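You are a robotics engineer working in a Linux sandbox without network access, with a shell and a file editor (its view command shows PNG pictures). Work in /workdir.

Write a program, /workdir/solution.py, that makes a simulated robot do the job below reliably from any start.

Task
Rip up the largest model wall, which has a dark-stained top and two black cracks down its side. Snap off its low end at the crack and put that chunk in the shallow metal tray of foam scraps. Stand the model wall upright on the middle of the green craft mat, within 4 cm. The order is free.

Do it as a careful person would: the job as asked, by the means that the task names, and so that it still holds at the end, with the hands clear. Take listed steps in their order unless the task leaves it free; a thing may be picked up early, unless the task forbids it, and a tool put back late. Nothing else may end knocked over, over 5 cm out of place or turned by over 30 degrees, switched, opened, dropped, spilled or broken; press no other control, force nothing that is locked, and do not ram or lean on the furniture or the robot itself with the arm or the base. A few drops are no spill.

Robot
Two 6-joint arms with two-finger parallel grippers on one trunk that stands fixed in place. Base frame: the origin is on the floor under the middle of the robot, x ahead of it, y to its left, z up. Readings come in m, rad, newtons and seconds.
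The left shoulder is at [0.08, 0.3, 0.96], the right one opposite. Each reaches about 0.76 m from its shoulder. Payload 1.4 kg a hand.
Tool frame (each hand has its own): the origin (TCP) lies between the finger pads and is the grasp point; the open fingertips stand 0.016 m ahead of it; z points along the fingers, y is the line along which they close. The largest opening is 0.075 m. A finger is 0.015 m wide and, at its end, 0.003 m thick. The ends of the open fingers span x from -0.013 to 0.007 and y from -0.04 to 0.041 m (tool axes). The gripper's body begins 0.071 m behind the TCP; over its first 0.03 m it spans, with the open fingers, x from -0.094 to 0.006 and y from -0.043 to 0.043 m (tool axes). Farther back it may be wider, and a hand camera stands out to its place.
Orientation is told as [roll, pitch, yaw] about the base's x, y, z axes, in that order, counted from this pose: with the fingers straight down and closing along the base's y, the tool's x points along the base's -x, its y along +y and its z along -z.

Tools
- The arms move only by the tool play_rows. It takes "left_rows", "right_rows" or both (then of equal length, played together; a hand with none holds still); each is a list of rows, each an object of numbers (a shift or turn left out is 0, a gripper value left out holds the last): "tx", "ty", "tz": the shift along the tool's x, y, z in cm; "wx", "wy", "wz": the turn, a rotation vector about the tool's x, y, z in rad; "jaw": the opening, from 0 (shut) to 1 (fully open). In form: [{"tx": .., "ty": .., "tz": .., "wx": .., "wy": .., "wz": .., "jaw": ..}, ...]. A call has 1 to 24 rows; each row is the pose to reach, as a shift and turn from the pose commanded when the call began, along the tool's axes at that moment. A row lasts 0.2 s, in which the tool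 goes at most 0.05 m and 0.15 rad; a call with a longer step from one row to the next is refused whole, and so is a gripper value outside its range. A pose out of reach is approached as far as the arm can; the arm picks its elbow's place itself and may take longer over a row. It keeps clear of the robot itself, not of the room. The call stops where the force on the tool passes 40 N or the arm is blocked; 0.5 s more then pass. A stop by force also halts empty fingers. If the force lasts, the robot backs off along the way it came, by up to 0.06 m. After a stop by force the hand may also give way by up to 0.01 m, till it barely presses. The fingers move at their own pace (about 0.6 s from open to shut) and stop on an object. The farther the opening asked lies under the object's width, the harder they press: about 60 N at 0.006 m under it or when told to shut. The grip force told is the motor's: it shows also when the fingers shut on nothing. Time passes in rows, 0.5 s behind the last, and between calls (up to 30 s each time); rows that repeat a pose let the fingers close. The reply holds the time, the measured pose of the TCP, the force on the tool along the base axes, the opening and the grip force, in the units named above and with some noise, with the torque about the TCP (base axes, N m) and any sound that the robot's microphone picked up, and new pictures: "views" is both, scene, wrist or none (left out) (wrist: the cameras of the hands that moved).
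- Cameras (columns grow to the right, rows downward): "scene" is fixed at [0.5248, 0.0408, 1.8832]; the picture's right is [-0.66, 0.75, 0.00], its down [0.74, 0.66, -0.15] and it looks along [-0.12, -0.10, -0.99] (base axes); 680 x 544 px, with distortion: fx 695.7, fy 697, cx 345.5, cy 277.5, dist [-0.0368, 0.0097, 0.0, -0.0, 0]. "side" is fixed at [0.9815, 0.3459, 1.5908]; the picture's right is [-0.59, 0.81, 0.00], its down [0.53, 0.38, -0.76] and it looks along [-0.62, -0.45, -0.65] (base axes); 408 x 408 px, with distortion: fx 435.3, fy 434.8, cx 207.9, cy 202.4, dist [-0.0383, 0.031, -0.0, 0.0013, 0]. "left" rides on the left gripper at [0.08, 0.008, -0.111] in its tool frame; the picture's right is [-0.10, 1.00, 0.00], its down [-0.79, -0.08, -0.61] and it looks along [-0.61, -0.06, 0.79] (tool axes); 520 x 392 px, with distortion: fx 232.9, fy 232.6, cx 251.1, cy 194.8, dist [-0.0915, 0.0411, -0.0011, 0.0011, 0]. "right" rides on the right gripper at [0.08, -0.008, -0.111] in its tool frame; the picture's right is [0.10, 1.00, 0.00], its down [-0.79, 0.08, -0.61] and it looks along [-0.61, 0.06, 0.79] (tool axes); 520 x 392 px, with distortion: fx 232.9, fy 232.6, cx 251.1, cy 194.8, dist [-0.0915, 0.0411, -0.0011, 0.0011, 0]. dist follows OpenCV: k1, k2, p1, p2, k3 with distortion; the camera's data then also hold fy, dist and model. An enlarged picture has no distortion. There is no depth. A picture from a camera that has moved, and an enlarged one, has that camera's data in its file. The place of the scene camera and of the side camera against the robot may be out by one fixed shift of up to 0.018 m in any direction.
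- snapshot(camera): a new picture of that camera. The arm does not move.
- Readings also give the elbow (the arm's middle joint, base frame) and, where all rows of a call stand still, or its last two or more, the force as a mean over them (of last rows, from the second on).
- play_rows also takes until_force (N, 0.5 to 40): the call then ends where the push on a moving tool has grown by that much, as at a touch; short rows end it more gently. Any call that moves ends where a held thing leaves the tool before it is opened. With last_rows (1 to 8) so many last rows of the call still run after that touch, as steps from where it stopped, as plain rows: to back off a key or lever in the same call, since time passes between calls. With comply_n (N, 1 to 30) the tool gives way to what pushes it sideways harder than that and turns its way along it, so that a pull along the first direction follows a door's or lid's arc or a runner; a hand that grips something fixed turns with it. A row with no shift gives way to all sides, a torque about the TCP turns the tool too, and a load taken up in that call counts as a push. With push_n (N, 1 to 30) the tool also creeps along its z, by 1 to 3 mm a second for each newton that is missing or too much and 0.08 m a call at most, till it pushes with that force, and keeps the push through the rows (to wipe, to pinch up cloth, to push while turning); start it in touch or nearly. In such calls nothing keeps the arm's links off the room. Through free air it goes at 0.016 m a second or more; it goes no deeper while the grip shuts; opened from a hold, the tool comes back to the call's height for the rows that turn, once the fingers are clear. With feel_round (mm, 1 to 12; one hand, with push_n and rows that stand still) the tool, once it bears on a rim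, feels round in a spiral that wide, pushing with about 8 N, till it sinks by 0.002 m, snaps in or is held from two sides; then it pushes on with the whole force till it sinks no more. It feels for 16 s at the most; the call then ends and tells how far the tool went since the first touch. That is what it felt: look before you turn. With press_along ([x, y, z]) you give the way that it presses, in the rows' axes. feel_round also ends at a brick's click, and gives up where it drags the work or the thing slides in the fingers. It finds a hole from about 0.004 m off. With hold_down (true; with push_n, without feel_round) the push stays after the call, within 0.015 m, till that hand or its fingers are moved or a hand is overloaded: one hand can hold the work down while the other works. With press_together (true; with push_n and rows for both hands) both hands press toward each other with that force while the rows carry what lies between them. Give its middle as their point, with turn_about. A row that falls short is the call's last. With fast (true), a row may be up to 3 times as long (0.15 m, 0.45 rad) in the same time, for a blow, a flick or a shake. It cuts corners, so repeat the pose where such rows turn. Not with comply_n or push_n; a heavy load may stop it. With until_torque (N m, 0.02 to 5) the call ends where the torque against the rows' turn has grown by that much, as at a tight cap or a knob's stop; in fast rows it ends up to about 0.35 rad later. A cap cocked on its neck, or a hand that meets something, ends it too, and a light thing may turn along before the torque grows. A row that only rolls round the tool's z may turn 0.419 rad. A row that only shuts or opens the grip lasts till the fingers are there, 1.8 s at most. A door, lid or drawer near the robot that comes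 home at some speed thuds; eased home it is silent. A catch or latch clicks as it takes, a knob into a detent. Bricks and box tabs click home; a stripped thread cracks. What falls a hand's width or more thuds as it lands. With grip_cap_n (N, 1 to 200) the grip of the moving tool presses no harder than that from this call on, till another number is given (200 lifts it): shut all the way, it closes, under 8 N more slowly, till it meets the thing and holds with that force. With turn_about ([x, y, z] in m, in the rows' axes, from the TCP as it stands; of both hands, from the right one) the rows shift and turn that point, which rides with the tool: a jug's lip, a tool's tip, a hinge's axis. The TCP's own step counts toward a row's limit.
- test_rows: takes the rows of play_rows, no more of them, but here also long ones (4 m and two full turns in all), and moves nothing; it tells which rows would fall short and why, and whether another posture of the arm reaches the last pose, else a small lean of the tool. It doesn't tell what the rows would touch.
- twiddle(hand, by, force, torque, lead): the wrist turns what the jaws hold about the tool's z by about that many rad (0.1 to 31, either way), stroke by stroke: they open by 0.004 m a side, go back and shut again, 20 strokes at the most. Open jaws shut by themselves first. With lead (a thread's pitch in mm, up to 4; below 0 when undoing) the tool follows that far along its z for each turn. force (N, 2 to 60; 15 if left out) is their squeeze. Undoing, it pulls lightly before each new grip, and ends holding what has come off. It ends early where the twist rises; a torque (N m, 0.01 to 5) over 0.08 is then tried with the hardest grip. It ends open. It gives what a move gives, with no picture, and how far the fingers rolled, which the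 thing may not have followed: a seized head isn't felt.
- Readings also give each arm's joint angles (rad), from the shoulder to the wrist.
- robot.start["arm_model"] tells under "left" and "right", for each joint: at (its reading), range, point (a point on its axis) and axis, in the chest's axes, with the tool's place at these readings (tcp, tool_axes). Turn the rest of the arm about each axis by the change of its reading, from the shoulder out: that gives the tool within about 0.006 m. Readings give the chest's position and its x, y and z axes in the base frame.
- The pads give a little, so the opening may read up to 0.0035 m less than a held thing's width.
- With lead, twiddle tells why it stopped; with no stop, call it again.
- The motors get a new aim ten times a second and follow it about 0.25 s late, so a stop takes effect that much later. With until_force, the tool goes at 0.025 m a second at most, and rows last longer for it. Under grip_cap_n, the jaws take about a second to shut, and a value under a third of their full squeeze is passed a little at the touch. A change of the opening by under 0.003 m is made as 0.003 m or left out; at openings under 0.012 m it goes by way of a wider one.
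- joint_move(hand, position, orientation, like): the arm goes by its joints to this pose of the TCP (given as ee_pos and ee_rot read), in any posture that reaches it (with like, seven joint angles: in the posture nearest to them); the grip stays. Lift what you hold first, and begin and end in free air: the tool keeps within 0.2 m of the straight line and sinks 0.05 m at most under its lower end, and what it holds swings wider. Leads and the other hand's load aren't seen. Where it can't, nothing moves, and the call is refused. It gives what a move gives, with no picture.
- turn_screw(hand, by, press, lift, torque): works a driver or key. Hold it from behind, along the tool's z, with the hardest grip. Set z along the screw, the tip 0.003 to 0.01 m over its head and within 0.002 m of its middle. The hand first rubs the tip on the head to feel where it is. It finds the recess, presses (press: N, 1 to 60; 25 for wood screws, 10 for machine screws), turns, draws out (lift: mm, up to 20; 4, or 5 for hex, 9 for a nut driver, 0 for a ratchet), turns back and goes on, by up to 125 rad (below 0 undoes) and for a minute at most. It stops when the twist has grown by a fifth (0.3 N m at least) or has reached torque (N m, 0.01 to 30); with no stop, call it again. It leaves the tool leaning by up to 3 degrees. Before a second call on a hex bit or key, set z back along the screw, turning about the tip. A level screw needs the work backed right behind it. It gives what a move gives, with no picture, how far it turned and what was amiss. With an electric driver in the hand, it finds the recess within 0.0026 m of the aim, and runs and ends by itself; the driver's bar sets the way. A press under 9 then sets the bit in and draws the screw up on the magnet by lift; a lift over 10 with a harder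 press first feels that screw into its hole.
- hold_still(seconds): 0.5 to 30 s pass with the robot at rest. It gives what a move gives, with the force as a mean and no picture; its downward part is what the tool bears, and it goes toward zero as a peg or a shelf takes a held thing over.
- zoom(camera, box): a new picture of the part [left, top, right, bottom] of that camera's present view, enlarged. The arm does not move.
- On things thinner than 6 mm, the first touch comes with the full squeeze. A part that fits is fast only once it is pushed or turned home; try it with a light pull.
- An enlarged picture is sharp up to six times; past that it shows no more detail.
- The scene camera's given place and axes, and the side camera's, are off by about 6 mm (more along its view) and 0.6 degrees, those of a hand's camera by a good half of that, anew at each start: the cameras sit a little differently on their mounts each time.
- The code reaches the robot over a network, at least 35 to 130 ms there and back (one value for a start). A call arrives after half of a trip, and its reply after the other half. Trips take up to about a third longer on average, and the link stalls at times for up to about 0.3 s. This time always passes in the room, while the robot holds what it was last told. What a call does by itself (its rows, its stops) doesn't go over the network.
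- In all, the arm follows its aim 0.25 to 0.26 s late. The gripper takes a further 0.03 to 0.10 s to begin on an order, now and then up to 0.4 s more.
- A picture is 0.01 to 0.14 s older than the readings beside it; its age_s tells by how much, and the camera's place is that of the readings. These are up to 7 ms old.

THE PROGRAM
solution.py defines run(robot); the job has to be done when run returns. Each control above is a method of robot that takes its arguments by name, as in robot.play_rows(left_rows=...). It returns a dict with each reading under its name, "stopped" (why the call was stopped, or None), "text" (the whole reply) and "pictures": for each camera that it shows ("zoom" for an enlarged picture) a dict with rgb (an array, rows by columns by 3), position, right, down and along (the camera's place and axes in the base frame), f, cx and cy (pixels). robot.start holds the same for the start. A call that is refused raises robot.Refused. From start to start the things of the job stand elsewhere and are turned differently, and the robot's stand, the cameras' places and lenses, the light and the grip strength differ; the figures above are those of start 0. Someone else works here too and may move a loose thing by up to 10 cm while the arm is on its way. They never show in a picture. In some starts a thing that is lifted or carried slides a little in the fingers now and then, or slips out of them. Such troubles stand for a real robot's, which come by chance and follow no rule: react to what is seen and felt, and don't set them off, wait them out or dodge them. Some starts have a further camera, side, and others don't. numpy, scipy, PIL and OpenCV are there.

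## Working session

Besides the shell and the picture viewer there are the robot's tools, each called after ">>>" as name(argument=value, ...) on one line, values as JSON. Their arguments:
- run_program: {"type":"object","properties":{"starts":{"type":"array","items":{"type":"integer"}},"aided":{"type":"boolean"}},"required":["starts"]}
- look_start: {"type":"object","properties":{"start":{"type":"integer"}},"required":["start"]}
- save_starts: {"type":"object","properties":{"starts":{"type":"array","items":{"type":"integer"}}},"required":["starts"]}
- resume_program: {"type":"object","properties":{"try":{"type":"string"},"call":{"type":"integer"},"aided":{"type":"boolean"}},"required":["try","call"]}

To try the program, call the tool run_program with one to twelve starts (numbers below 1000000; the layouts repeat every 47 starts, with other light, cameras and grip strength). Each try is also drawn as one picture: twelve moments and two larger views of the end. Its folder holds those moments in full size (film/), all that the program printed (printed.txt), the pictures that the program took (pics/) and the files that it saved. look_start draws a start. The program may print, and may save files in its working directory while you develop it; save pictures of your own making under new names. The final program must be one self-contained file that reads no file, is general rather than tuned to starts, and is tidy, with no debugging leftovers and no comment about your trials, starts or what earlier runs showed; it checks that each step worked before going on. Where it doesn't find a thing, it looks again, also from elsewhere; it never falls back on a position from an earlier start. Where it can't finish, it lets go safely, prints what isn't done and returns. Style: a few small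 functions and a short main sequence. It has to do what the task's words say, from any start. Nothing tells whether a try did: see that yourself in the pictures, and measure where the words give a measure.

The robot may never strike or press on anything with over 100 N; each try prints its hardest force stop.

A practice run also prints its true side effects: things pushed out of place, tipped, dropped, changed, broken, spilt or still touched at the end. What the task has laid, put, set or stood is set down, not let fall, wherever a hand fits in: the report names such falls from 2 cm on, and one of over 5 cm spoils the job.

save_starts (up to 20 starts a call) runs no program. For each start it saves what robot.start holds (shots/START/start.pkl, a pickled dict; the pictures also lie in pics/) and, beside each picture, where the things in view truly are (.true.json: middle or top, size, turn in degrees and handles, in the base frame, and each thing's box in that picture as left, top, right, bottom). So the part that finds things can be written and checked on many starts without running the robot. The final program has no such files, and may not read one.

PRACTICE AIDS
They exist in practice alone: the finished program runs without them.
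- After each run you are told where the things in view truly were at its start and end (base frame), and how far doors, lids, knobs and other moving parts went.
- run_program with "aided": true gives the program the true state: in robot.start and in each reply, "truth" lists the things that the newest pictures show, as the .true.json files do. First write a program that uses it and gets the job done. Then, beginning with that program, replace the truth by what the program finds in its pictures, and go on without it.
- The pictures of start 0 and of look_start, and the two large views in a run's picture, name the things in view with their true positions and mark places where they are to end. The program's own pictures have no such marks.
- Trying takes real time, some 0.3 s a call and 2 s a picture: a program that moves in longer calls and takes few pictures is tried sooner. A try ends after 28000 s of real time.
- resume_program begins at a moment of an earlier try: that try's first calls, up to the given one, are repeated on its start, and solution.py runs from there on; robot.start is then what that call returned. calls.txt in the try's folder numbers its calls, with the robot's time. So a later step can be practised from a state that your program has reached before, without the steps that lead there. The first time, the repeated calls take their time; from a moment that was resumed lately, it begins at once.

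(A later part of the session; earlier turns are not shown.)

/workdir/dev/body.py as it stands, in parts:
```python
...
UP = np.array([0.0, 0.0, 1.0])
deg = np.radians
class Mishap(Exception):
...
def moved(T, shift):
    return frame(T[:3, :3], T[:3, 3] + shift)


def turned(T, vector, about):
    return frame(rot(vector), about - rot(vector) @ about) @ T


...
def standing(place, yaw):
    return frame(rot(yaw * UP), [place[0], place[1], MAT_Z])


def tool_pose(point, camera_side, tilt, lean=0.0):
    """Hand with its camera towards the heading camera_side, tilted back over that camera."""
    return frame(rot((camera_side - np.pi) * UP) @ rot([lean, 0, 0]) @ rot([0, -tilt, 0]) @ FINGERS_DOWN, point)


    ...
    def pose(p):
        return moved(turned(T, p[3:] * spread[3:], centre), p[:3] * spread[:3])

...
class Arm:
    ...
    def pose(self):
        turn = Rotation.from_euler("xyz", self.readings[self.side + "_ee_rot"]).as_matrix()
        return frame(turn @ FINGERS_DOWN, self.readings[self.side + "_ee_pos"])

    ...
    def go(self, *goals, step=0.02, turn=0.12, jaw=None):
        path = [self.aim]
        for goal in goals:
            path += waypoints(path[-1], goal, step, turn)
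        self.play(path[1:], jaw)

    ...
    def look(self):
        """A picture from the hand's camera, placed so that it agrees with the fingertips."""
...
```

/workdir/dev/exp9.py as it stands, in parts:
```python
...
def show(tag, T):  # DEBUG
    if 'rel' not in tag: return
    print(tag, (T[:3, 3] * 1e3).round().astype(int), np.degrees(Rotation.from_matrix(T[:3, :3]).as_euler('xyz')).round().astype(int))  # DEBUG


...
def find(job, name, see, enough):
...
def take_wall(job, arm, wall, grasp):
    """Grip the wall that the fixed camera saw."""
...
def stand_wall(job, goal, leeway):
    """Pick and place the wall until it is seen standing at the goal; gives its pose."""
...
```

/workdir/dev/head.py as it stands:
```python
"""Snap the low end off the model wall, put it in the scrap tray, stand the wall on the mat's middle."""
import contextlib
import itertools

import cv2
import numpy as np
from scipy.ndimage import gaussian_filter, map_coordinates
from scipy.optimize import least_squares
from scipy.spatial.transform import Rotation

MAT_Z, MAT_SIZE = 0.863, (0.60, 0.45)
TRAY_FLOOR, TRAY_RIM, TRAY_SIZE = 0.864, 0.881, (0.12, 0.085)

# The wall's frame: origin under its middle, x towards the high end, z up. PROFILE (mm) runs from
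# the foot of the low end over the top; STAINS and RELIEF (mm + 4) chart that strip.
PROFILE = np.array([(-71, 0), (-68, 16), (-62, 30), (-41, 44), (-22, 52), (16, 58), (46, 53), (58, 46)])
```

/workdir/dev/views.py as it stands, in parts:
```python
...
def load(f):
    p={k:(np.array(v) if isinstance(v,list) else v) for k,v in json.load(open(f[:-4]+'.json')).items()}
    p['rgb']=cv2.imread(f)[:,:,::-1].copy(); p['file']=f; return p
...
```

```bash
cd /workdir && cat dev/job3.py && cat dev/expbase.py && cat dev/exp9.py
```

```text
# ---------------------------------------------------------------- the job

HOVER, CLEAR, LIFT = 0.08, 0.045, 0.035
SPOT, SPOT_YAW = np.array([-0.145, 0.10, 0]), deg(272)
MIDDLE = np.array([0.003, 0.004, 0])
FLAT = (0.01, 0.01, 0.0005, 0.01, 0.01, 0.15)
FREE = (0.015, 0.015, 0.015, 0.05, 0.05, 0.1)
# Tin, cord, dryer, bottles, small wall and cup: x and y from the mat's middle, radius, height.
CLUTTER = np.array([(0.016, 0.219, 0.03, 0.077), (-0.03, -0.09, 0.06, 0.03), (-0.072, -0.165, 0.025, 0.05),
                    (-0.03, -0.27, 0.08, 0.075), (-0.16, 0.535, 0.05, 0.1), (-0.04, 0.53, 0.05, 0.06),
                    (0.09, 0.41, 0.04, 0.08)])
# The hand's camera and the lowest corners of its body: place in the tool frame, radius.
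HAND_PARTS = np.array([(0.08, 0, -0.111, 0.022), (0.006, 0.043, -0.071, 0.005), (0.006, -0.043, -0.071, 0.005)])
CARRY = (0.005, 0, 0.043)
TIPPED = turned(np.eye(4), [deg(8), 0, 0], np.array([0, -0.018, 0]))
HOLD = moved(TIPPED @ tool_pose([0.025, 0, 0.038], 0, deg(45)), [0, 0.002, 0])
PINCH = tool_pose([-0.0775, 0, 0.021], np.pi, deg(45))


def show(tag, T):  # DEBUG
    print(tag, (T[:3, 3] * 1e3).round().astype(int), np.degrees(Rotation.from_matrix(T[:3, :3]).as_euler('xyz')).round().astype(int))  # DEBUG


class Job:
    """The arms and what is known about the bench."""

    def __init__(self, robot):
        self.robot, self.skin, self.readings = robot, wall_skin(), dict(robot.start)
        self.arms = self.right, self.left = Arm(robot, "right", self.readings), Arm(robot, "left", self.readings)
        self.mat = None
        self.snapped = self.has_chunk = False


def views(job):
    """Pictures of the bench from one place after another, with the arms out of the way."""
    free = [job.right] if job.has_chunk else job.arms
    for arm in free:
        arm.park()
    for camera in ("scene", "side"):
        if camera in job.robot.start["pictures"]:
            yield job.robot.snapshot(camera=camera)["pictures"][camera]
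    for arm, y in zip(free, (-0.12, 0.12)):
        arm.go(tool_pose([0.38, y, 1.03], np.pi, deg(25)), step=0.04)
        pic = arm.look()
        arm.park()
        yield pic


def find(job, name, see, enough):
    for pic in views(job):
        score, pose = see(pic)
        show(f'{name} {score:.2f}', pose)  # DEBUG
        if score > enough:
            return pose
    raise Mishap(f"the {name} is not in sight")


def find_wall(job):
    def see(pic):
        poses = search(pic, [standing(job.mat + [-0.05, 0.08, 0], a) for a in deg(np.arange(0, 360, 6))], 0.3, job.skin)
        return best(fit(pic, T, FLAT, job.skin) for T in poses[:5])

    return find(job, "wall", see, 0.7)


def find_tray(job):
    near = np.r_[job.mat[:2] + [-0.05, 0.39], TRAY_RIM]
    return find(job, "tray", lambda pic: see_tray(pic, near, 0.2, deg(np.arange(0, 180, 4))), 0.68)


def eye_wall(job, arm, wall, reach=0):
    """The wall's pose as this arm's camera sees it."""
    pic = arm.look()
    if reach:
        wall = search(pic, [wall @ frame(rot(a * UP), 0) for a in (0, -0.1, 0.1)], reach, job.skin)[0]
    score, wall = fit(pic, wall, FREE, job.skin)
    show(f'  {arm.side} eye {score:.2f}', wall)  # DEBUG
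    check(score > 0.6, "the wall is not where it was")
    return wall


def eye_tray(arm, tray):
    """The tray's pose as this arm's camera sees it."""
    pic, yaws = arm.look(), yaw_of(tray) + deg(np.arange(-9, 10, 3))
    score, tray = best(see_tray(pic, tray[:3, 3] + dz * UP, 0.04, yaws) for dz in np.arange(-0.021, 0.022, 0.003))
    show(f'  tray eye {score:.2f}', tray)  # DEBUG
    check(score > 0.48, "the tray is not where it was")
    return tray


def holds(arm):
    return 0.03 < arm.opening < 0.041


def take_wall(job, arm, wall, grasp):
    """Grip the wall that the fixed camera saw."""
    for confirmed in (False, True):
        arm.go(arm.above(moved(wall @ grasp, arm.offset), HOVER), step=0.04)
        seen = eye_wall(job, arm, moved(wall, arm.offset), 0.05)
        if confirmed or gap(seen, moved(wall, arm.offset)) < 0.02:
            break
        check(gap(find_wall(job), wall) < 0.005, "the wall has been moved")
        arm.offset = seen[:3, 3] - wall[:3, 3]

    def goal():
        return frame(rot(yaw_of(seen) * UP) @ grasp[:3, :3], carry(seen, grasp[:3, 3]))

    arm.go(over(goal(), CLEAR))
    seen = eye_wall(job, arm, seen)
    arm.offset = seen[:3, 3] - wall[:3, 3]
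    arm.settle(goal(), 0.004)
    arm.grip(0)
    print('  grip', arm.opening, ((arm.pose[:3, 3] - goal()[:3, 3]) * 1e3).round(1), 'offset', (arm.offset * 1e3).round(1))  # DEBUG
    check(holds(arm), "the fingers missed the wall")


def can(job, arm, hand):
    """Whether the arm reaches this pose with its hand clear of the tall things round the mat."""
    parts = carry(hand, HAND_PARTS[:, :3]) - job.mat
    beside = np.linalg.norm(parts[:, None, :2] - CLUTTER[:, :2], axis=-1) - CLUTTER[:, 2]
    room = np.maximum(beside, parts[:, 2:] - CLUTTER[:, 3]) - HAND_PARTS[:, 3:]
    hand = moved(hand, arm.offset)
    return room.min() > 0.01 and arm.slack(hand) > 0.15 and arm.slack(moved(hand, CLEAR * UP)) > 0.05


def plan_move(job, wall, goal):
    """The arm, its grasp on the wall and the hand's last pose that leave the wall most nearly at the goal."""
    options = []
    for arm, side, tilt in itertools.product(job.arms, (0, np.pi), deg([15, 30, 45, 55])):
        # The wall squares itself to fingers that close on it a little askew or leaning.
        askew = sorted(itertools.product(deg([0, 12, -12]), deg([0, 10, -10, 20, -20, 30, -30])), key=np.linalg.norm)
        takes = ((np.hypot(*off), tool_pose(CARRY, side + off[0], tilt, off[1])) for off in askew)
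        puts = ((abs(miss), standing(goal[:3, 3], yaw_of(goal) + miss) @ tool_pose(CARRY, side, tilt))
                for miss in sorted(deg(np.arange(-180, 180, 10)), key=abs))
        take = next((option for option in takes if can(job, arm, wall @ option[1])), None)
        put = take and next((option for option in puts if can(job, arm, option[1])), None)
        if put:
            cost = 2 * (put[0] > 0) + put[0] + 4 * take[0] + 0.1 * abs(tilt - deg(35)) + (arm is job.left)
            options.append((-cost, arm, take[1], put[1], np.degrees([side, tilt, take[0], put[0]]).round().astype(int)))
    check(options, "the wall is out of reach")
    print('plan', best(options)[1].side, best(options)[4])  # DEBUG
    return best(options)[1:4]


def carry_path(start, end):
    """Up, across and down; the hand turns on the half of the way that is nearer to the robot."""
    far = start if start[0, 3] > end[0, 3] else end
    halfway = frame(far[:3, :3], (start[:3, 3] + end[:3, 3]) / 2)
    return [moved(T, LIFT * UP) for T in (start, halfway, end)]


def stand_wall(job, goal, leeway):
    """Pick and place the wall until it is seen standing at the goal; gives its pose."""
    for _ in range(5):
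        wall = find_wall(job)
        if gap(wall, goal) < 0.016 and apart(yaw_of(wall), yaw_of(goal)) < leeway:
            return wall
        arm, grasp, put = plan_move(job, wall, goal)
        take_wall(job, arm, wall, grasp)
        put = moved(put, arm.offset)
        arm.go(*carry_path(arm.pose, put), moved(put, 0.008 * UP), step=0.015, turn=0.1)
        check(holds(arm), "the wall slipped out of the fingers")
        arm.touch_down()
        arm.grip(0.9)
    raise Mishap("the wall does not come to stand in its place")


def pinch_low_end(job, arm, wall, depth, heights):
    """Come down on the low end in short steps, looking after each, and shut the fingers on it."""
    pinch = moved(PINCH, [depth, 0, 0])
    for height in heights:
        arm.settle(over(wall @ pinch, height), 0.0015 if height < 0.02 else 0.004)
        wall = eye_wall(job, arm, wall)
        show('      rel', np.linalg.inv(wall) @ arm.pose @ frame(PINCH[:3, :3].T, 0))  # DEBUG
        if height == 0.03:
            arm.grip(0.75)
        if (np.abs((np.linalg.inv(wall) @ arm.pose - pinch)[:3, 3]) < (0.0015, 0.003, 0.003)).all():
            break
    arm.grip(0)
    return wall


def bend(job, wall, way):
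    """Swing the pinched end about an edge of the crack until it gives; tells whether it came away."""
    arm, start = job.left, job.left.aim
    for angle in deg([5, 10, 15, 20, 25, 30]):
        arm.go(turned(start, way * angle * UP, carry(wall, [-0.059, -way * 0.018, 0.02])), turn=0.05)
        strain = way * (job.readings["right_moment"][2] - job.readings["left_moment"][2]) / 2
        print('  bend', round(np.degrees(way * angle)), arm.opening, job.right.opening, round(strain, 2), rel(job))  # DEBUG
        if strain < 0.35 and angle > deg(12):
            span = gap(arm.pose, job.right.pose)
            arm.go(moved(arm.aim, -0.028 * wall[:3, 0] + 0.008 * UP), step=0.01)
            print('  pulled', arm.opening, round(gap(arm.pose, job.right.pose) - span, 4))  # DEBUG
            if gap(arm.pose, job.right.pose) > span + 0.012:
                return holds(arm)
            break
    arm.go(start, turn=0.05)
    return False


def rel(job):  # DEBUG
    if 'truth' in job.robot.start:  # DEBUG
        t = {t['name']: t for t in job.robot.snapshot(camera='left')['truth']}  # DEBUG
        a, b = t.get('model wall'), t.get('cracked wall end')  # DEBUG
        return (b['yaw'] - a['yaw']) if a and b else None  # DEBUG


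def snap_off_end(job):
    """snap the low end off the wall"""
    job.mat = find(job, "mat", see_mat, 0.25)[:3, 3]
    for arm in job.arms:
        arm.look()
    wall = stand_wall(job, standing(job.mat + SPOT, SPOT_YAW), deg(12))
    take_wall(job, job.right, wall, HOLD)
    left, wall = job.left, wall @ TIPPED
    left.go(*(left.above(moved(wall @ PINCH, left.offset), height) for height in (0.11, HOVER)), step=0.04)
    seen = eye_wall(job, left, moved(wall, left.offset), 0.05)
    depth, heights = 0, (0.055, 0.03, 0.015, 0, 0, 0, 0)
    for way in (1, 1, 1, 1):
        seen = pinch_low_end(job, left, seen, depth, heights)
        if holds(left) and bend(job, seen, way):
            break
        depth += -0.0025 if holds(left) else 0.0025
        heights = (0, 0, 0, 0)
        left.grip(0.75)
    else:
        raise Mishap("the low end does not come off")
    left.offset = seen[:3, 3] - wall[:3, 3]
    job.snapped = job.has_chunk = True
    job.skin = tuple(part[..., 18:, :] if part.shape[-1] == 3 else part[:, 18:] for part in job.skin)
    job.right.grip(0.9)


def put_chunk_in_tray(job):
    """put the chunk in the tray"""
    arm = job.left
    check(job.snapped and holds(arm), "there is no chunk in the hand")
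    height = MAT_Z + arm.offset[2] + 0.026 + LIFT
    waiting = tool_pose(np.r_[job.mat[:2] + arm.offset[:2] + [-0.15, 0.24], height], np.pi, deg(45))
    arm.go(moved(arm.aim, (height - arm.aim[2, 3]) * UP), waiting, step=0.015, turn=0.1)
    tray = find_tray(job)
    ways = sorted(itertools.product(deg(np.arange(170, 271, 10)), deg([25, 35, 45])),
                  key=lambda way: abs(np.sin(way[0] - yaw_of(tray))) + way[1])
    goals = (tool_pose(np.r_[tray[:2, 3], TRAY_FLOOR + 0.026] + rot(side * UP) @ [0.012, 0, 0], side, tilt) for side, tilt in ways)
    goal = next((goal for goal in goals if can(job, arm, goal)), None)
    check(goal is not None, "the tray is out of reach")
    show('tray goal', goal)  # DEBUG
    arm.go(moved(goal, arm.offset + LIFT * UP), step=0.015, turn=0.1)
    goal = moved(goal, eye_tray(arm, moved(tray, arm.offset))[:3, 3] - tray[:3, 3])
    arm.go(moved(goal, 0.025 * UP))
    arm.settle(moved(goal, 0.012 * UP), 0.003)
    check(holds(arm), "the chunk slipped out of the fingers")
    arm.touch_down()
    arm.grip(0.62)
    job.has_chunk = False


def stand_on_middle(job):
    """stand the wall on the middle of the mat"""
    stand_wall(job, standing(job.mat + MIDDLE, np.pi), np.pi)


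def let_go(job, keep_chunk):
    job.has_chunk = job.has_chunk and keep_chunk and holds(job.left)
    arms = [job.right] if job.has_chunk else [job.left, job.right]
    for arm in arms:
        with contextlib.suppress(Mishap, job.robot.Refused):
            if 0.005 < arm.opening < 0.055:
                arm.touch_down()
        with contextlib.suppress(Mishap, job.robot.Refused):
            arm.grip(0.8 if arm.opening < 0.06 else 1)
    for arm in arms:
        with contextlib.suppress(Mishap, job.robot.Refused):
            arm.park()


def run(robot):
    job = Job(robot)
    for step in (snap_off_end, put_chunk_in_tray, stand_on_middle):
        for tries_left in (3, 2, 1, 0):
            try:
                step(job)
                break
            except (Mishap, robot.Refused) as trouble:
                print(f"Trouble: {trouble}")
                let_go(job, keep_chunk=tries_left > 0)
        else:
            print(f"Not done: {step.__doc__}")
import numpy as np, cv2
from PIL import Image
from scipy.spatial.transform import Rotation
deg=np.radians
def rot(v): return cv2.Rodrigues(np.array(v,float))[0]
def frame(R,p):
    T=np.eye(4); T[:3,:3],T[:3,3]=R,p; return T
DOWN=np.diag([-1.,1,-1]); inv=np.linalg.inv
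def hand(x,z,t): return frame(rot([0,-deg(t),0])@DOWN,[x/1e3,0,z/1e3])
def pose(r,s): return frame(Rotation.from_euler('xyz',r[s+'_ee_rot']).as_matrix()@DOWN,r[s+'_ee_pos'])
def pixel(pic, points):
    d = (points - pic["position"]) @ np.c_[pic["right"], pic["down"], pic["along"]]
    p = d[..., :2] / np.maximum(d[..., 2:], 1e-3)
    return p * pic["f"] + [pic["cx"], pic["cy"]]
class X:
    def __init__(s,robot,P):
        s.robot=robot; s.r=robot.start; s.aim=pose(s.r,'left'); s.WR=inv(pose(s.r,'right'))@s.aim@inv(P)
    def wall(s): return pose(s.r,'right')@s.WR
    def rel(s): return inv(s.wall())@pose(s.r,'left')
    def go(s,G):
        D=inv(s.aim)@G; w=Rotation.from_matrix(D[:3,:3]).as_rotvec(); t=D[:3,3]
        n=int(max(np.linalg.norm(w)/.1,np.linalg.norm(t)/.015))+1
        s.r=s.robot.play_rows(left_rows=[dict(zip(("tx","ty","tz","wx","wy","wz"),(np.r_[100*t,w]*k/n).tolist())) for k in range(1,n+1)]); s.aim=G
        if s.r['stopped'] or 'out of reach' in s.r['text']: s.aim=pose(s.r,'left'); print('!',end='')
    def settle(s,P):
        for k in range(6):
            G=s.wall()@P; C=pose(s.r,'left')
            if k and np.linalg.norm(G[:3,3]-C[:3,3])<.0015: break
            s.go(frame(G[:3,:3]@C[:3,:3].T@s.aim[:3,:3],s.aim[:3,3]+G[:3,3]-C[:3,3]))
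    def grip(s,j): s.r=s.robot.play_rows(left_rows=[{'jaw':j}]); return s.r['left_gripper_width']
def shots(x,tag):
    r=x.robot.snapshot(camera='scene'); t={t['name']:t for t in r['truth']}
    c=np.array(t['cracked wall end']['centre']) if 'cracked wall end' in t else pose(x.r,'left')[:3,3]
    print(tag,(x.rel()[:3,3]*1e3).round(1),x.r['left_gripper_width'],[(t[k]['centre'],t[k]['yaw'],t[k]['tilt']) for k in ('model wall','cracked wall end') if k in t])
    out=[]
    for cam,h in (('scene',45),('side',36),('left',75)):
        try: pic=x.robot.snapshot(camera=cam)['pictures'][cam]
        except Exception: continue
        u,v=pixel(pic,c if cam!='left' else (pose(x.r,'left')@[0,0,.016,1])[:3])
< truncated lines 330-739 >
...nd(3), self.readings[self.side + '_force'], [l[:200] for l in reply["text"].splitlines() if 'reach' in l or 'stopped' in l])  # DEBUG
            if reply["stopped"] or "out of reach" in reply["text"]:
                self.aim = self.pose
            check(not reply["stopped"], f"the {self.side} arm was stopped: {reply['stopped']}")
            check(lag < 0.03 or options, f"the {self.side} arm does not get where it is sent")

    def go(self, *goals, step=0.02, turn=0.12, jaw=None):
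        path = [self.aim]
        for goal in goals:
            path += waypoints(path[-1], goal, step, turn)
        self.play(path[1:], jaw)

    def settle(self, goal, within):
        """Go to the goal and make up for the joints' friction until the hand is read there."""
        self.go(goal, step=0.012)
        for _ in range(6):
            aim = frame(goal[:3, :3] @ self.pose[:3, :3].T @ self.aim[:3, :3],
                        self.aim[:3, 3] + goal[:3, 3] - self.pose[:3, 3])
            if gap(self.pose, goal) < within or gap(aim, goal) > 0.02:
                return
            self.go(aim, step=0.012)

    def grip(self, jaw):
        self.play([self.aim], jaw)

    def touch_down(self):
        """Sink until what the hand holds rests on something."""
        for _ in range(6):
            before = self.pose
            self.play([self.aim] * 6, push_n=2, press_along=(-UP @ self.aim[:3, :3]).tolist())
            self.aim = moved(self.aim, (self.pose[2, 3] - self.aim[2, 3]) * UP)
            if before[2, 3] - self.pose[2, 3] < 0.004:
                return

    def park(self):
        goal = tool_pose([0.30, 0.36 if self.side == "left" else -0.36, 1.03], np.pi, deg(25))
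        if gap(self.aim, goal) > 0.03:
            rise = max(0, 0.99 - self.pose[2, 3])
            self.go(over(self.aim, min(rise, CLEAR)), self.above(self.aim, rise))
            self.go(goal, step=0.04, jaw=1)

    def look(self):
        """A picture from the hand's camera, placed so that it agrees with the fingertips."""
        self.readings.update(self.robot.snapshot(camera=self.side))
        pic = self.readings["pictures"][self.side]
        if len(self.finger_views) < 4 and self.opening > 0.073:
            self.finger_views.append(pic)
            if len(self.finger_views) > 2:
                clarity, shift = camera_shift(self.finger_views, self.pose, self.opening)
                self.eye_shift = shift if clarity > 0.6 else self.eye_shift
        return dict(pic, position=pic["position"] - self.pose[:3, :3] @ self.eye_shift)


# ---------------------------------------------------------------- the job

HOVER, CLEAR, LIFT = 0.08, 0.045, 0.035
SPOT, SPOT_YAW = np.array([-0.145, 0.10, 0]), deg(272)
MIDDLE = np.array([0.003, 0.004, 0])
FLAT = (0.01, 0.01, 0.0005, 0.01, 0.01, 0.15)
FREE = (0.015, 0.015, 0.015, 0.05, 0.05, 0.1)
# Tin, cord, dryer, bottles, small wall and cup: x and y from the mat's middle, radius, height.
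CLUTTER = np.array([(0.016, 0.219, 0.03, 0.077), (-0.03, -0.09, 0.06, 0.03), (-0.072, -0.165, 0.025, 0.05),
                    (-0.03, -0.27, 0.08, 0.075), (-0.16, 0.535, 0.05, 0.1), (-0.04, 0.53, 0.05, 0.06),
                    (0.09, 0.41, 0.04, 0.08)])
# The hand's camera and the lowest corners of its body: place in the tool frame, radius.
HAND_PARTS = np.array([(0.08, 0, -0.111, 0.022), (0.006, 0.043, -0.071, 0.005), (0.006, -0.043, -0.071, 0.005)])
CARRY = (0.005, 0, 0.043)
TIPPED = turned(np.eye(4), [deg(8), 0, 0], np.array([0, -0.018, 0]))
HOLD = moved(TIPPED @ tool_pose([0.025, 0, 0.038], 0, deg(45)), [0, 0.002, 0])
PINCH = tool_pose([-0.0825, 0, 0.023], np.pi, deg(45))


def show(tag, T):  # DEBUG
    if 'rel' not in tag: return
    print(tag, (T[:3, 3] * 1e3).round().astype(int), np.degrees(Rotation.from_matrix(T[:3, :3]).as_euler('xyz')).round().astype(int))  # DEBUG


class Job:
    """The arms and what is known about the bench."""

    def __init__(self, robot):
        self.robot, self.skin, self.readings = robot, wall_skin(), dict(robot.start)
        self.arms = self.right, self.left = Arm(robot, "right", self.readings), Arm(robot, "left", self.readings)
        self.mat = None
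        self.snapped = self.has_chunk = False


def views(job):
    """Pictures of the bench from one place after another, with the arms out of the way."""
    free = [job.right] if job.has_chunk else job.arms
    for arm in free:
        arm.park()
    for camera in ("scene", "side"):
        if camera in job.robot.start["pictures"]:
            yield job.robot.snapshot(camera=camera)["pictures"][camera]
    for arm, y in zip(free, (-0.12, 0.12)):
        arm.go(tool_pose([0.38, y, 1.03], np.pi, deg(25)), step=0.04)
        pic = arm.look()
        arm.park()
        yield pic


def find(job, name, see, enough):
    for pic in views(job):
        score, pose = see(pic)
        show(f'{name} {score:.2f}', pose)  # DEBUG
        if score > enough:
            return pose
    raise Mishap(f"the {name} is not in sight")


def find_wall(job):
    def see(pic):
        poses = search(pic, [standing(job.mat + [-0.05, 0.08, 0], a) for a in deg(np.arange(0, 360, 6))], 0.3, job.skin)
        return best(fit(pic, T, FLAT, job.skin) for T in poses[:5])

    return find(job, "wall", see, 0.7)


def find_tray(job):
    near = np.r_[job.mat[:2] + [-0.05, 0.39], TRAY_RIM]
    return find(job, "tray", lambda pic: see_tray(pic, near, 0.2, deg(np.arange(0, 180, 4))), 0.68)


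def eye_wall(job, arm, wall, reach=0):
    """The wall's pose as this arm's camera sees it."""
    pic = arm.look()
    if reach:
        wall = search(pic, [wall @ frame(rot(a * UP), 0) for a in (0, -0.1, 0.1)], reach, job.skin)[0]
    score, wall = fit(pic, wall, FREE, job.skin)
    show(f'  {arm.side} eye {score:.2f}', wall)  # DEBUG
    check(score > 0.6, "the wall is not where it was")
    return wall


def eye_tray(arm, tray):
    """The tray's pose as this arm's camera sees it."""
    pic, yaws = arm.look(), yaw_of(tray) + deg(np.arange(-9, 10, 3))
    score, tray = best(see_tray(pic, tray[:3, 3] + dz * UP, 0.04, yaws) for dz in np.arange(-0.021, 0.022, 0.003))
    show(f'  tray eye {score:.2f}', tray)  # DEBUG
    check(score > 0.48, "the tray is not where it was")
    return tray


def holds(arm):
    return 0.03 < arm.opening < 0.041


def take_wall(job, arm, wall, grasp):
    """Grip the wall that the fixed camera saw."""
    for confirmed in (False, True):
        arm.go(arm.above(moved(wall @ grasp, arm.offset), HOVER), step=0.04)
        seen = eye_wall(job, arm, moved(wall, arm.offset), 0.05)
        if confirmed or gap(seen, moved(wall, arm.offset)) < 0.02:
            break
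        check(gap(find_wall(job), wall) < 0.005, "the wall has been moved")
        arm.offset = seen[:3, 3] - wall[:3, 3]

    def goal():
        return frame(rot(yaw_of(seen) * UP) @ grasp[:3, :3], carry(seen, grasp[:3, 3]))

    arm.go(over(goal(), CLEAR))
    seen = eye_wall(job, arm, seen)
    arm.offset = seen[:3, 3] - wall[:3, 3]
    arm.settle(goal(), 0.004)
    arm.grip(0)
    check(holds(arm), "the fingers missed the wall")


def can(job, arm, hand):
    """Whether the arm reaches this pose with its hand clear of the tall things round the mat."""
    parts = carry(hand, HAND_PARTS[:, :3]) - job.mat
    beside = np.linalg.norm(parts[:, None, :2] - CLUTTER[:, :2], axis=-1) - CLUTTER[:, 2]
    room = np.maximum(beside, parts[:, 2:] - CLUTTER[:, 3]) - HAND_PARTS[:, 3:]
    hand = moved(hand, arm.offset)
    return room.min() > 0.01 and arm.slack(hand) > 0.15 and arm.slack(moved(hand, CLEAR * UP)) > 0.05


def plan_move(job, wall, goal):
    """The arm, its grasp on the wall and the hand's last pose that leave the wall most nearly at the goal."""
    options = []
    for arm, side, tilt in itertools.product(job.arms, (0, np.pi), deg([15, 30, 45, 55])):
        # The wall squares itself to fingers that close on it a little askew or leaning.
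        askew = sorted(itertools.product(deg([0, 12, -12]), deg([0, 10, -10, 20, -20, 30, -30])), key=np.linalg.norm)
        takes = ((np.hypot(*off), tool_pose(CARRY, side + off[0], tilt, off[1])) for off in askew)
        puts = ((abs(miss), standing(goal[:3, 3], yaw_of(goal) + miss) @ tool_pose(CARRY, side, tilt))
                for miss in sorted(deg(np.arange(-180, 180, 10)), key=abs))
        take = next((option for option in takes if can(job, arm, wall @ option[1])), None)
        put = take and next((option for option in puts if can(job, arm, option[1])), None)
        if put:
            cost = 2 * (put[0] > 0) + put[0] + 4 * take[0] + 0.1 * abs(tilt - deg(35)) + (arm is job.left)
            options.append((-cost, arm, take[1], put[1], np.degrees([side, tilt, take[0], put[0]]).round().astype(int)))
    check(options, "the wall is out of reach")
    print('plan', best(options)[1].side, best(options)[4])  # DEBUG
    return best(options)[1:4]


def carry_path(start, end):
    """Up, across and down; the hand turns on the half of the way that is nearer to the robot."""
    far = start if start[0, 3] > end[0, 3] else end
    halfway = frame(far[:3, :3], (start[:3, 3] + end[:3, 3]) / 2)
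    return [moved(T, LIFT * UP) for T in (start, halfway, end)]


def stand_wall(job, goal, leeway):
    """Pick and place the wall until it is seen standing at the goal; gives its pose."""
    for _ in range(5):
        wall = find_wall(job)
        if gap(wall, goal) < 0.016 and apart(yaw_of(wall), yaw_of(goal)) < leeway:
            return wall
        arm, grasp, put = plan_move(job, wall, goal)
        take_wall(job, arm, wall, grasp)
        put = moved(put, arm.offset)
        arm.go(*carry_path(arm.pose, put), moved(put, 0.008 * UP), step=0.015, turn=0.1)
        check(holds(arm), "the wall slipped out of the fingers")
        arm.touch_down()
        arm.grip(0.9)
    raise Mishap("the wall does not come to stand in its place")


def pinch_low_end(job, arm, wall, depth, heights):
    """Come down on the low end in short steps, looking after each, and shut the fingers on it."""
    pinch = moved(PINCH, [depth, 0, 0])
    for height in heights:
        arm.settle(over(wall @ pinch, height), 0.0015 if height < 0.02 else 0.004)
        wall = eye_wall(job, arm, wall)
        if height == 0.03:
            arm.grip(0.75)
        if (np.abs((np.linalg.inv(wall) @ arm.pose - pinch)[:3, 3]) < (0.0015, 0.003, 0.003)).all():
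            break
    show(f'rel {rel(job)}', np.linalg.inv(wall) @ arm.pose @ frame(PINCH[:3, :3].T, 0))
    arm.grip(0)
    print(arm.opening, job.readings['left_finger_force'])
    return wall


def bend(job, wall, way):
    """Swing the pinched end about an edge of the crack until it gives; tells whether it came away."""
    arm, start = job.left, job.left.aim
    for angle in deg([5, 10, 15, 20, 25, 30]):
        arm.go(turned(start, way * angle * UP, carry(wall, [-0.059, -way * 0.018, 0.02])), turn=0.05)
        strain = way * (job.readings["right_moment"][2] - job.readings["left_moment"][2]) / 2
        print(' b', round(np.degrees(way * angle)), round(strain, 2), rel(job), end='')  # DEBUG
        if strain < 0.35 and angle > deg(12):
            span = gap(arm.pose, job.right.pose)
            arm.go(moved(arm.aim, -0.028 * wall[:3, 0] + 0.008 * UP), step=0.01)
            print('  pulled', arm.opening, round(gap(arm.pose, job.right.pose) - span, 4))  # DEBUG
            if gap(arm.pose, job.right.pose) > span + 0.012:
                return holds(arm)
            break
    arm.go(start, turn=0.05)
    return False


def rel(job):  # DEBUG
    if 'truth' in job.robot.start:  # DEBUG
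        t = {t['name']: t for t in job.robot.snapshot(camera='left')['truth']}  # DEBUG
        a, b = t.get('model wall'), t.get('cracked wall end')  # DEBUG
        return (b['yaw'] - a['yaw'], a['tilt'], b['tilt']) if a and b else None  # DEBUG


def snap_off_end(job):
    """snap the low end off the wall"""
    job.mat = find(job, "mat", see_mat, 0.25)[:3, 3]
    for arm in job.arms:
        arm.look()
    wall = stand_wall(job, standing(job.mat + SPOT, SPOT_YAW), deg(12))
    take_wall(job, job.right, wall, HOLD)
    left, wall = job.left, wall @ TIPPED
    left.go(*(left.above(moved(wall @ PINCH, left.offset), height) for height in (0.11, HOVER)), step=0.04)
    seen = eye_wall(job, left, moved(wall, left.offset), 0.05)
    depth, heights = 0, (0.055, 0.03, 0.015, 0, 0, 0, 0)
    for way in (1, 1):
        seen = pinch_low_end(job, left, seen, depth, heights)
        if holds(left) and bend(job, seen, way):
            break
        depth += -0.0025 if holds(left) else 0.0025
        heights = (0, 0, 0, 0)
        left.grip(0.75)
    else:
        raise Mishap("the low end does not come off")
    left.offset = seen[:3, 3] - wall[:3, 3]
    job.snapped = job.has_chunk = True
    job.skin = tuple(part[..., 18:, :] if part.shape[-1] == 3 else part[:, 18:] for part in job.skin)
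    job.right.grip(0.9)


def put_chunk_in_tray(job):
    """put the chunk in the tray"""
    arm = job.left
    check(job.snapped and holds(arm), "there is no chunk in the hand")
    height = MAT_Z + arm.offset[2] + 0.026 + LIFT
    waiting = tool_pose(np.r_[job.mat[:2] + arm.offset[:2] + [-0.15, 0.24], height], np.pi, deg(45))
    arm.go(moved(arm.aim, (height - arm.aim[2, 3]) * UP), waiting, step=0.015, turn=0.1)
    tray = find_tray(job)
    ways = sorted(itertools.product(deg(np.arange(170, 271, 10)), deg([25, 35, 45])),
                  key=lambda way: abs(np.sin(way[0] - yaw_of(tray))) + way[1])
    goals = (tool_pose(np.r_[tray[:2, 3], TRAY_FLOOR + 0.026] + rot(side * UP) @ [0.012, 0, 0], side, tilt) for side, tilt in ways)
    goal = next((goal for goal in goals if can(job, arm, goal)), None)
    check(goal is not None, "the tray is out of reach")
    show('tray goal', goal)  # DEBUG
    arm.go(moved(goal, arm.offset + LIFT * UP), step=0.015, turn=0.1)
    goal = moved(goal, eye_tray(arm, moved(tray, arm.offset))[:3, 3] - tray[:3, 3])
    arm.go(moved(goal, 0.025 * UP))
    arm.settle(moved(goal, 0.012 * UP), 0.003)
    check(holds(arm), "the chunk slipped out of the fingers")
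    arm.touch_down()
    arm.grip(0.62)
    job.has_chunk = False


def stand_on_middle(job):
    """stand the wall on the middle of the mat"""
    stand_wall(job, standing(job.mat + MIDDLE, np.pi), np.pi)


def let_go(job, keep_chunk):
    job.has_chunk = job.has_chunk and keep_chunk and holds(job.left)
    arms = [job.right] if job.has_chunk else [job.left, job.right]
    for arm in arms:
        with contextlib.suppress(Mishap, job.robot.Refused):
            if 0.005 < arm.opening < 0.055:
                arm.touch_down()
        with contextlib.suppress(Mishap, job.robot.Refused):
            arm.grip(0.8 if arm.opening < 0.06 else 1)
    for arm in arms:
        with contextlib.suppress(Mishap, job.robot.Refused):
            arm.park()


def run(robot):
    job = Job(robot)
    try: snap_off_end(job); print('SNAPPED')
    except Mishap as e: print(e)
```

```bash
cd /workdir && sed -n 38,79p dev/expbase.py && ls start0/pics && cat start0/pics/000_scene.true.json 2>/dev/null | head -50; ls shots/0 shots/0/pics
```

```text
        except Exception: continue
        u,v=pixel(pic,c if cam!='left' else (pose(x.r,'left')@[0,0,.016,1])[:3])
        z=x.robot.zoom(camera=cam,box=[int(u-h),int(v-h),int(u+h),int(v+h)])['pictures']['zoom']['rgb']
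        out.append(cv2.resize(z,(450,450)))
    Image.fromarray(np.hstack(out)).save(f'z_{tag}.png')

def st(x,tag):
    t={t['name']:t for t in x.robot.snapshot(camera='left')['truth']}; a,b=t.get('model wall'),t.get('cracked wall end'); r=x.r
    W=x.wall()[:3,:3].T; tr=''
    if a and b: tr=((rot([0,0,deg(a['yaw'])]).T@(np.array(b['centre'])-a['centre'])*1e3).round(0).tolist(),b['yaw']-a['yaw'],a['tilt'],b['tilt'])
    print(tag,(x.rel()[:3,3]*1e3).round(0).tolist(),r['left_gripper_width'],(W@(np.array(r['left_force'])-r['right_force'])/2).round(0).tolist(),(W@np.array(r['left_moment'])).round(2).tolist(),tr)
def sh(x,v): return frame(np.eye(3),x.wall()[:3,:3]@np.array(v)/1e3)@x.aim
def twist(x,v):
    A=x.aim; W=x.wall(); R=rot(W[:3,:3]@deg(np.array(v,float))); c=(W@[-.06,0,.018,1])[:3]
    return frame(R,c-R@c)@A
class Rt:
    """right hand, moved in the wall's frame"""
    def __init__(s,x): s.x=x; s.aim=pose(x.r,'right')
    def mv(s,v=(0,0,0),w=(0,0,0),c=(0,0,0)):
        x=s.x; W=x.wall(); R=rot(W[:3,:3]@deg(np.array(w,float))); c=(W@np.r_[np.array(c)/1e3,1])[:3]
        G=frame(R,c-R@c+W[:3,:3]@np.array(v)/1e3)@s.aim
        D=inv(s.aim)@G; w=Rotation.from_matrix(D[:3,:3]).as_rotvec(); t=D[:3,3]
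        n=int(max(np.linalg.norm(w)/.05,np.linalg.norm(t)/.006))+1
        x.r=x.robot.play_rows(right_rows=[dict(zip(("tx","ty","tz","wx","wy","wz"),(np.r_[100*t,w]*k/n).tolist())) for k in range(1,n+1)]); s.aim=G
        if x.r['stopped']: s.aim=pose(x.r,'right'); print(x.r['stopped'])
    def tr(s,tag):
        x=s.x; t={t['name']:t for t in x.robot.snapshot(camera='left')['truth']}; a,b=t.get('model wall'),t.get('cracked wall end')
        print(tag,(rot([0,0,deg(a['yaw'])]).T@(np.array(b['centre'])-a['centre'])*1e3).round().astype(int).tolist(),b['yaw']-a['yaw'],a['tilt'],b['tilt'],a['foot_top_z'][0],b['foot_top_z'][0],x.r['right_force'],'lag %.0f'%(1e3*(s.aim[2,3]-x.r['right_ee_pos'][2])))
def st2(x,tag):
    t={t['name']:t for t in x.robot.snapshot(camera='left')['truth']}; a,b=t.get('model wall'),t.get('cracked wall end'); r=x.r
    W=x.wall()[:3,:3].T
    d=(rot([0,0,deg(a['yaw'])]).T@(np.array(b['centre'])-a['centre'])*1e3).round().astype(int).tolist()
    print(tag,r['left_gripper_width'],r['left_finger_force'],(W@np.array(r['right_force'])).round().astype(int).tolist(),(W@np.array(r['right_moment'])).round(2).tolist(),d,b['yaw']-a['yaw'],a['tilt'],b['tilt'])
    return d[0]<-68 or abs(a['tilt']-b['tilt'])>3 or abs(a['yaw']-b['yaw'])>3
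def both(x,r,vl,vr):
    W=x.wall()[:3,:3]; rows={}
    for side,o,v in (('left',x,vl),('right',r,vr)):
        t=o.aim[:3,:3].T@W@np.array(v)/10
        rows[side+'_rows']=[dict(zip(('tx','ty','tz'),(t*k/2).tolist())) for k in (1,2)]
        o.aim=frame(np.eye(3),W@np.array(v)/1e3)@o.aim
    x.r=x.robot.play_rows(**rows)
    if x.r['stopped']: print(x.r['stopped'][:90]); x.aim=pose(x.r,'left'); r.aim=pose(x.r,'right')
000_left.json
000_left.png
000_right.json
000_right.png
000_scene.json
000_scene.png
000_side.json
000_side.png
shots/0:
pics
start.pkl

shots/0/pics:
000_left.json
000_left.png
000_left.true.json
000_right.json
000_right.png
000_right.true.json
000_scene.json
000_scene.png
000_scene.true.json
000_side.json
000_side.png
000_side.true.json
```

View /workdir/start0/pics/000_scene.png

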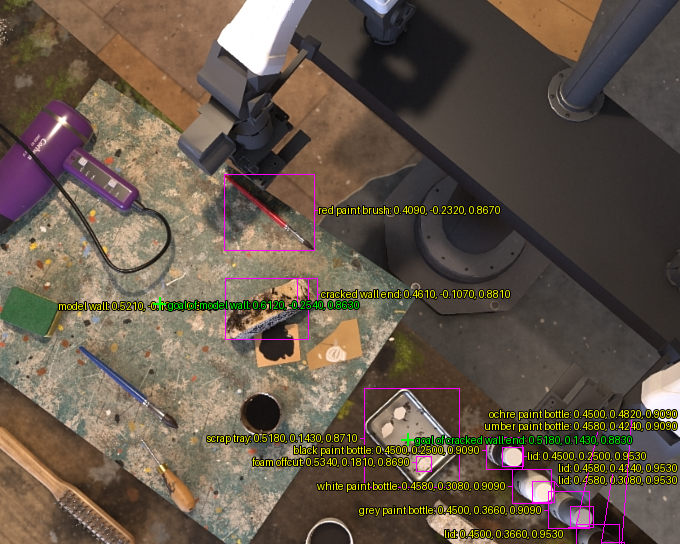

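View /workdir/start0/pics/000_side.png

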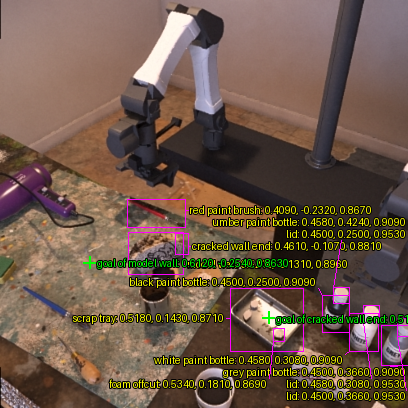

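```bash
cd /workdir && python3 - <<'E'
import json
t=json.load(open('shots/0/pics/000_scene.true.json'))
for k in (t if isinstance(t,list) else t.get('things',t)):
    if 'wall' in k['name']: print(k)
E
cat > dev/exp10_tail.py <<'E'


def tr(job, arm, tag):
    t = {t['name']: t for t in job.robot.snapshot(camera=arm.side)['truth']}
    a, b = t.get('model wall'), t.get('cracked wall end')
    if not (a and b):
        t = {t['name']: t for t in job.robot.snapshot(camera='scene')['truth']}
        a, b = t.get('model wall'), t.get('cracked wall end')
    if not (a and b): print(tag, 'unseen'); return False
    d = np.linalg.norm(np.array(b['centre']) - a['centre']) * 1e3
    print(tag, '%.0f' % d, b['yaw'] - a['yaw'], a['tilt'], b['tilt'], b['foot_top_z'][0], 'Fz', job.readings[arm.side + '_force'][2], 'lag %.0f' % (1e3 * (arm.pose[2, 3] - arm.aim[2, 3])))
    return abs(a['tilt'] - b['tilt']) > 3


def run(robot):
    job = Job(robot)
    job.mat = find(job, "mat", see_mat, 0.25)[:3, 3]
    for arm in job.arms:
        arm.look()
    wall = stand_wall(job, standing(job.mat + SPOT, SPOT_YAW), deg(12))
    arm = job.right
    take_wall(job, arm, wall, tool_pose([-0.028, 0, 0.027], 0, deg(40)))
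    tr(job, arm, 'held')
    base = arm.aim
    arm.go(moved(base, 0.03 * UP), step=0.01)
    tr(job, arm, 'up')
    tipped = turned(arm.aim, -deg(14) * wall[:3, 1], arm.aim[:3, 3])
    arm.go(tipped, turn=0.05)
    tr(job, arm, 'tip')
    for k in range(1, 11):
        arm.go(moved(tipped, -(0.02 + 0.01 * k) * UP), step=0.003)
        if tr(job, arm, k) or job.readings['right_force'][2] > 28: break
    arm.go(moved(base, 0.04 * UP), step=0.01, turn=0.05)
    tr(job, arm, 'lifted')
E
cat > dev/mkexp.sh <<'E'
#!/bin/sh
# quiet job code + a tail
cd /workdir; (cat dev/head.py dev/model.txt dev/body.py dev/${2:-job3.py} | grep -v "print(.*# DEBUG" | sed 's/^def show(tag, T):.*/def show(tag, T):\n    pass/' ; cat dev/$1) > solution.py; python3 -c "import ast;ast.parse(open('solution.py').read())"
E
sh dev/mkexp.sh exp10_tail.py; grep -n "DEBUG" solution.py | head
```

```text
{'name': 'cracked wall end', 'centre': [0.461, -0.107, 0.881], 'size': [0.014, 0.037, 0.034], 'yaw': -20.0, 'tilt': 4, 'foot_top_z': [0.863, 0.9], 'box': [297, 278, 317, 307]}
{'name': 'model wall', 'centre': [0.521, -0.131, 0.896], 'size': [0.122, 0.037, 0.064], 'yaw': -20.0, 'tilt': 4, 'foot_top_z': [0.863, 0.93], 'box': [225, 278, 308, 339]}
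473:        show(f'{name} {score:.2f}', pose)  # DEBUG
498:    show(f'  {arm.side} eye {score:.2f}', wall)  # DEBUG
507:    show(f'  tray eye {score:.2f}', tray)  # DEBUG
593:        show('      rel', np.linalg.inv(wall) @ arm.pose @ frame(PINCH[:3, :3].T, 0))  # DEBUG
618:def rel(job):  # DEBUG
619:    if 'truth' in job.robot.start:  # DEBUG
620:        t = {t['name']: t for t in job.robot.snapshot(camera='left')['truth']}  # DEBUG
621:        a, b = t.get('model wall'), t.get('cracked wall end')  # DEBUG
622:        return (b['yaw'] - a['yaw']) if a and b else None  # DEBUG
664:    show('tray goal', goal)  # DEBUG
```

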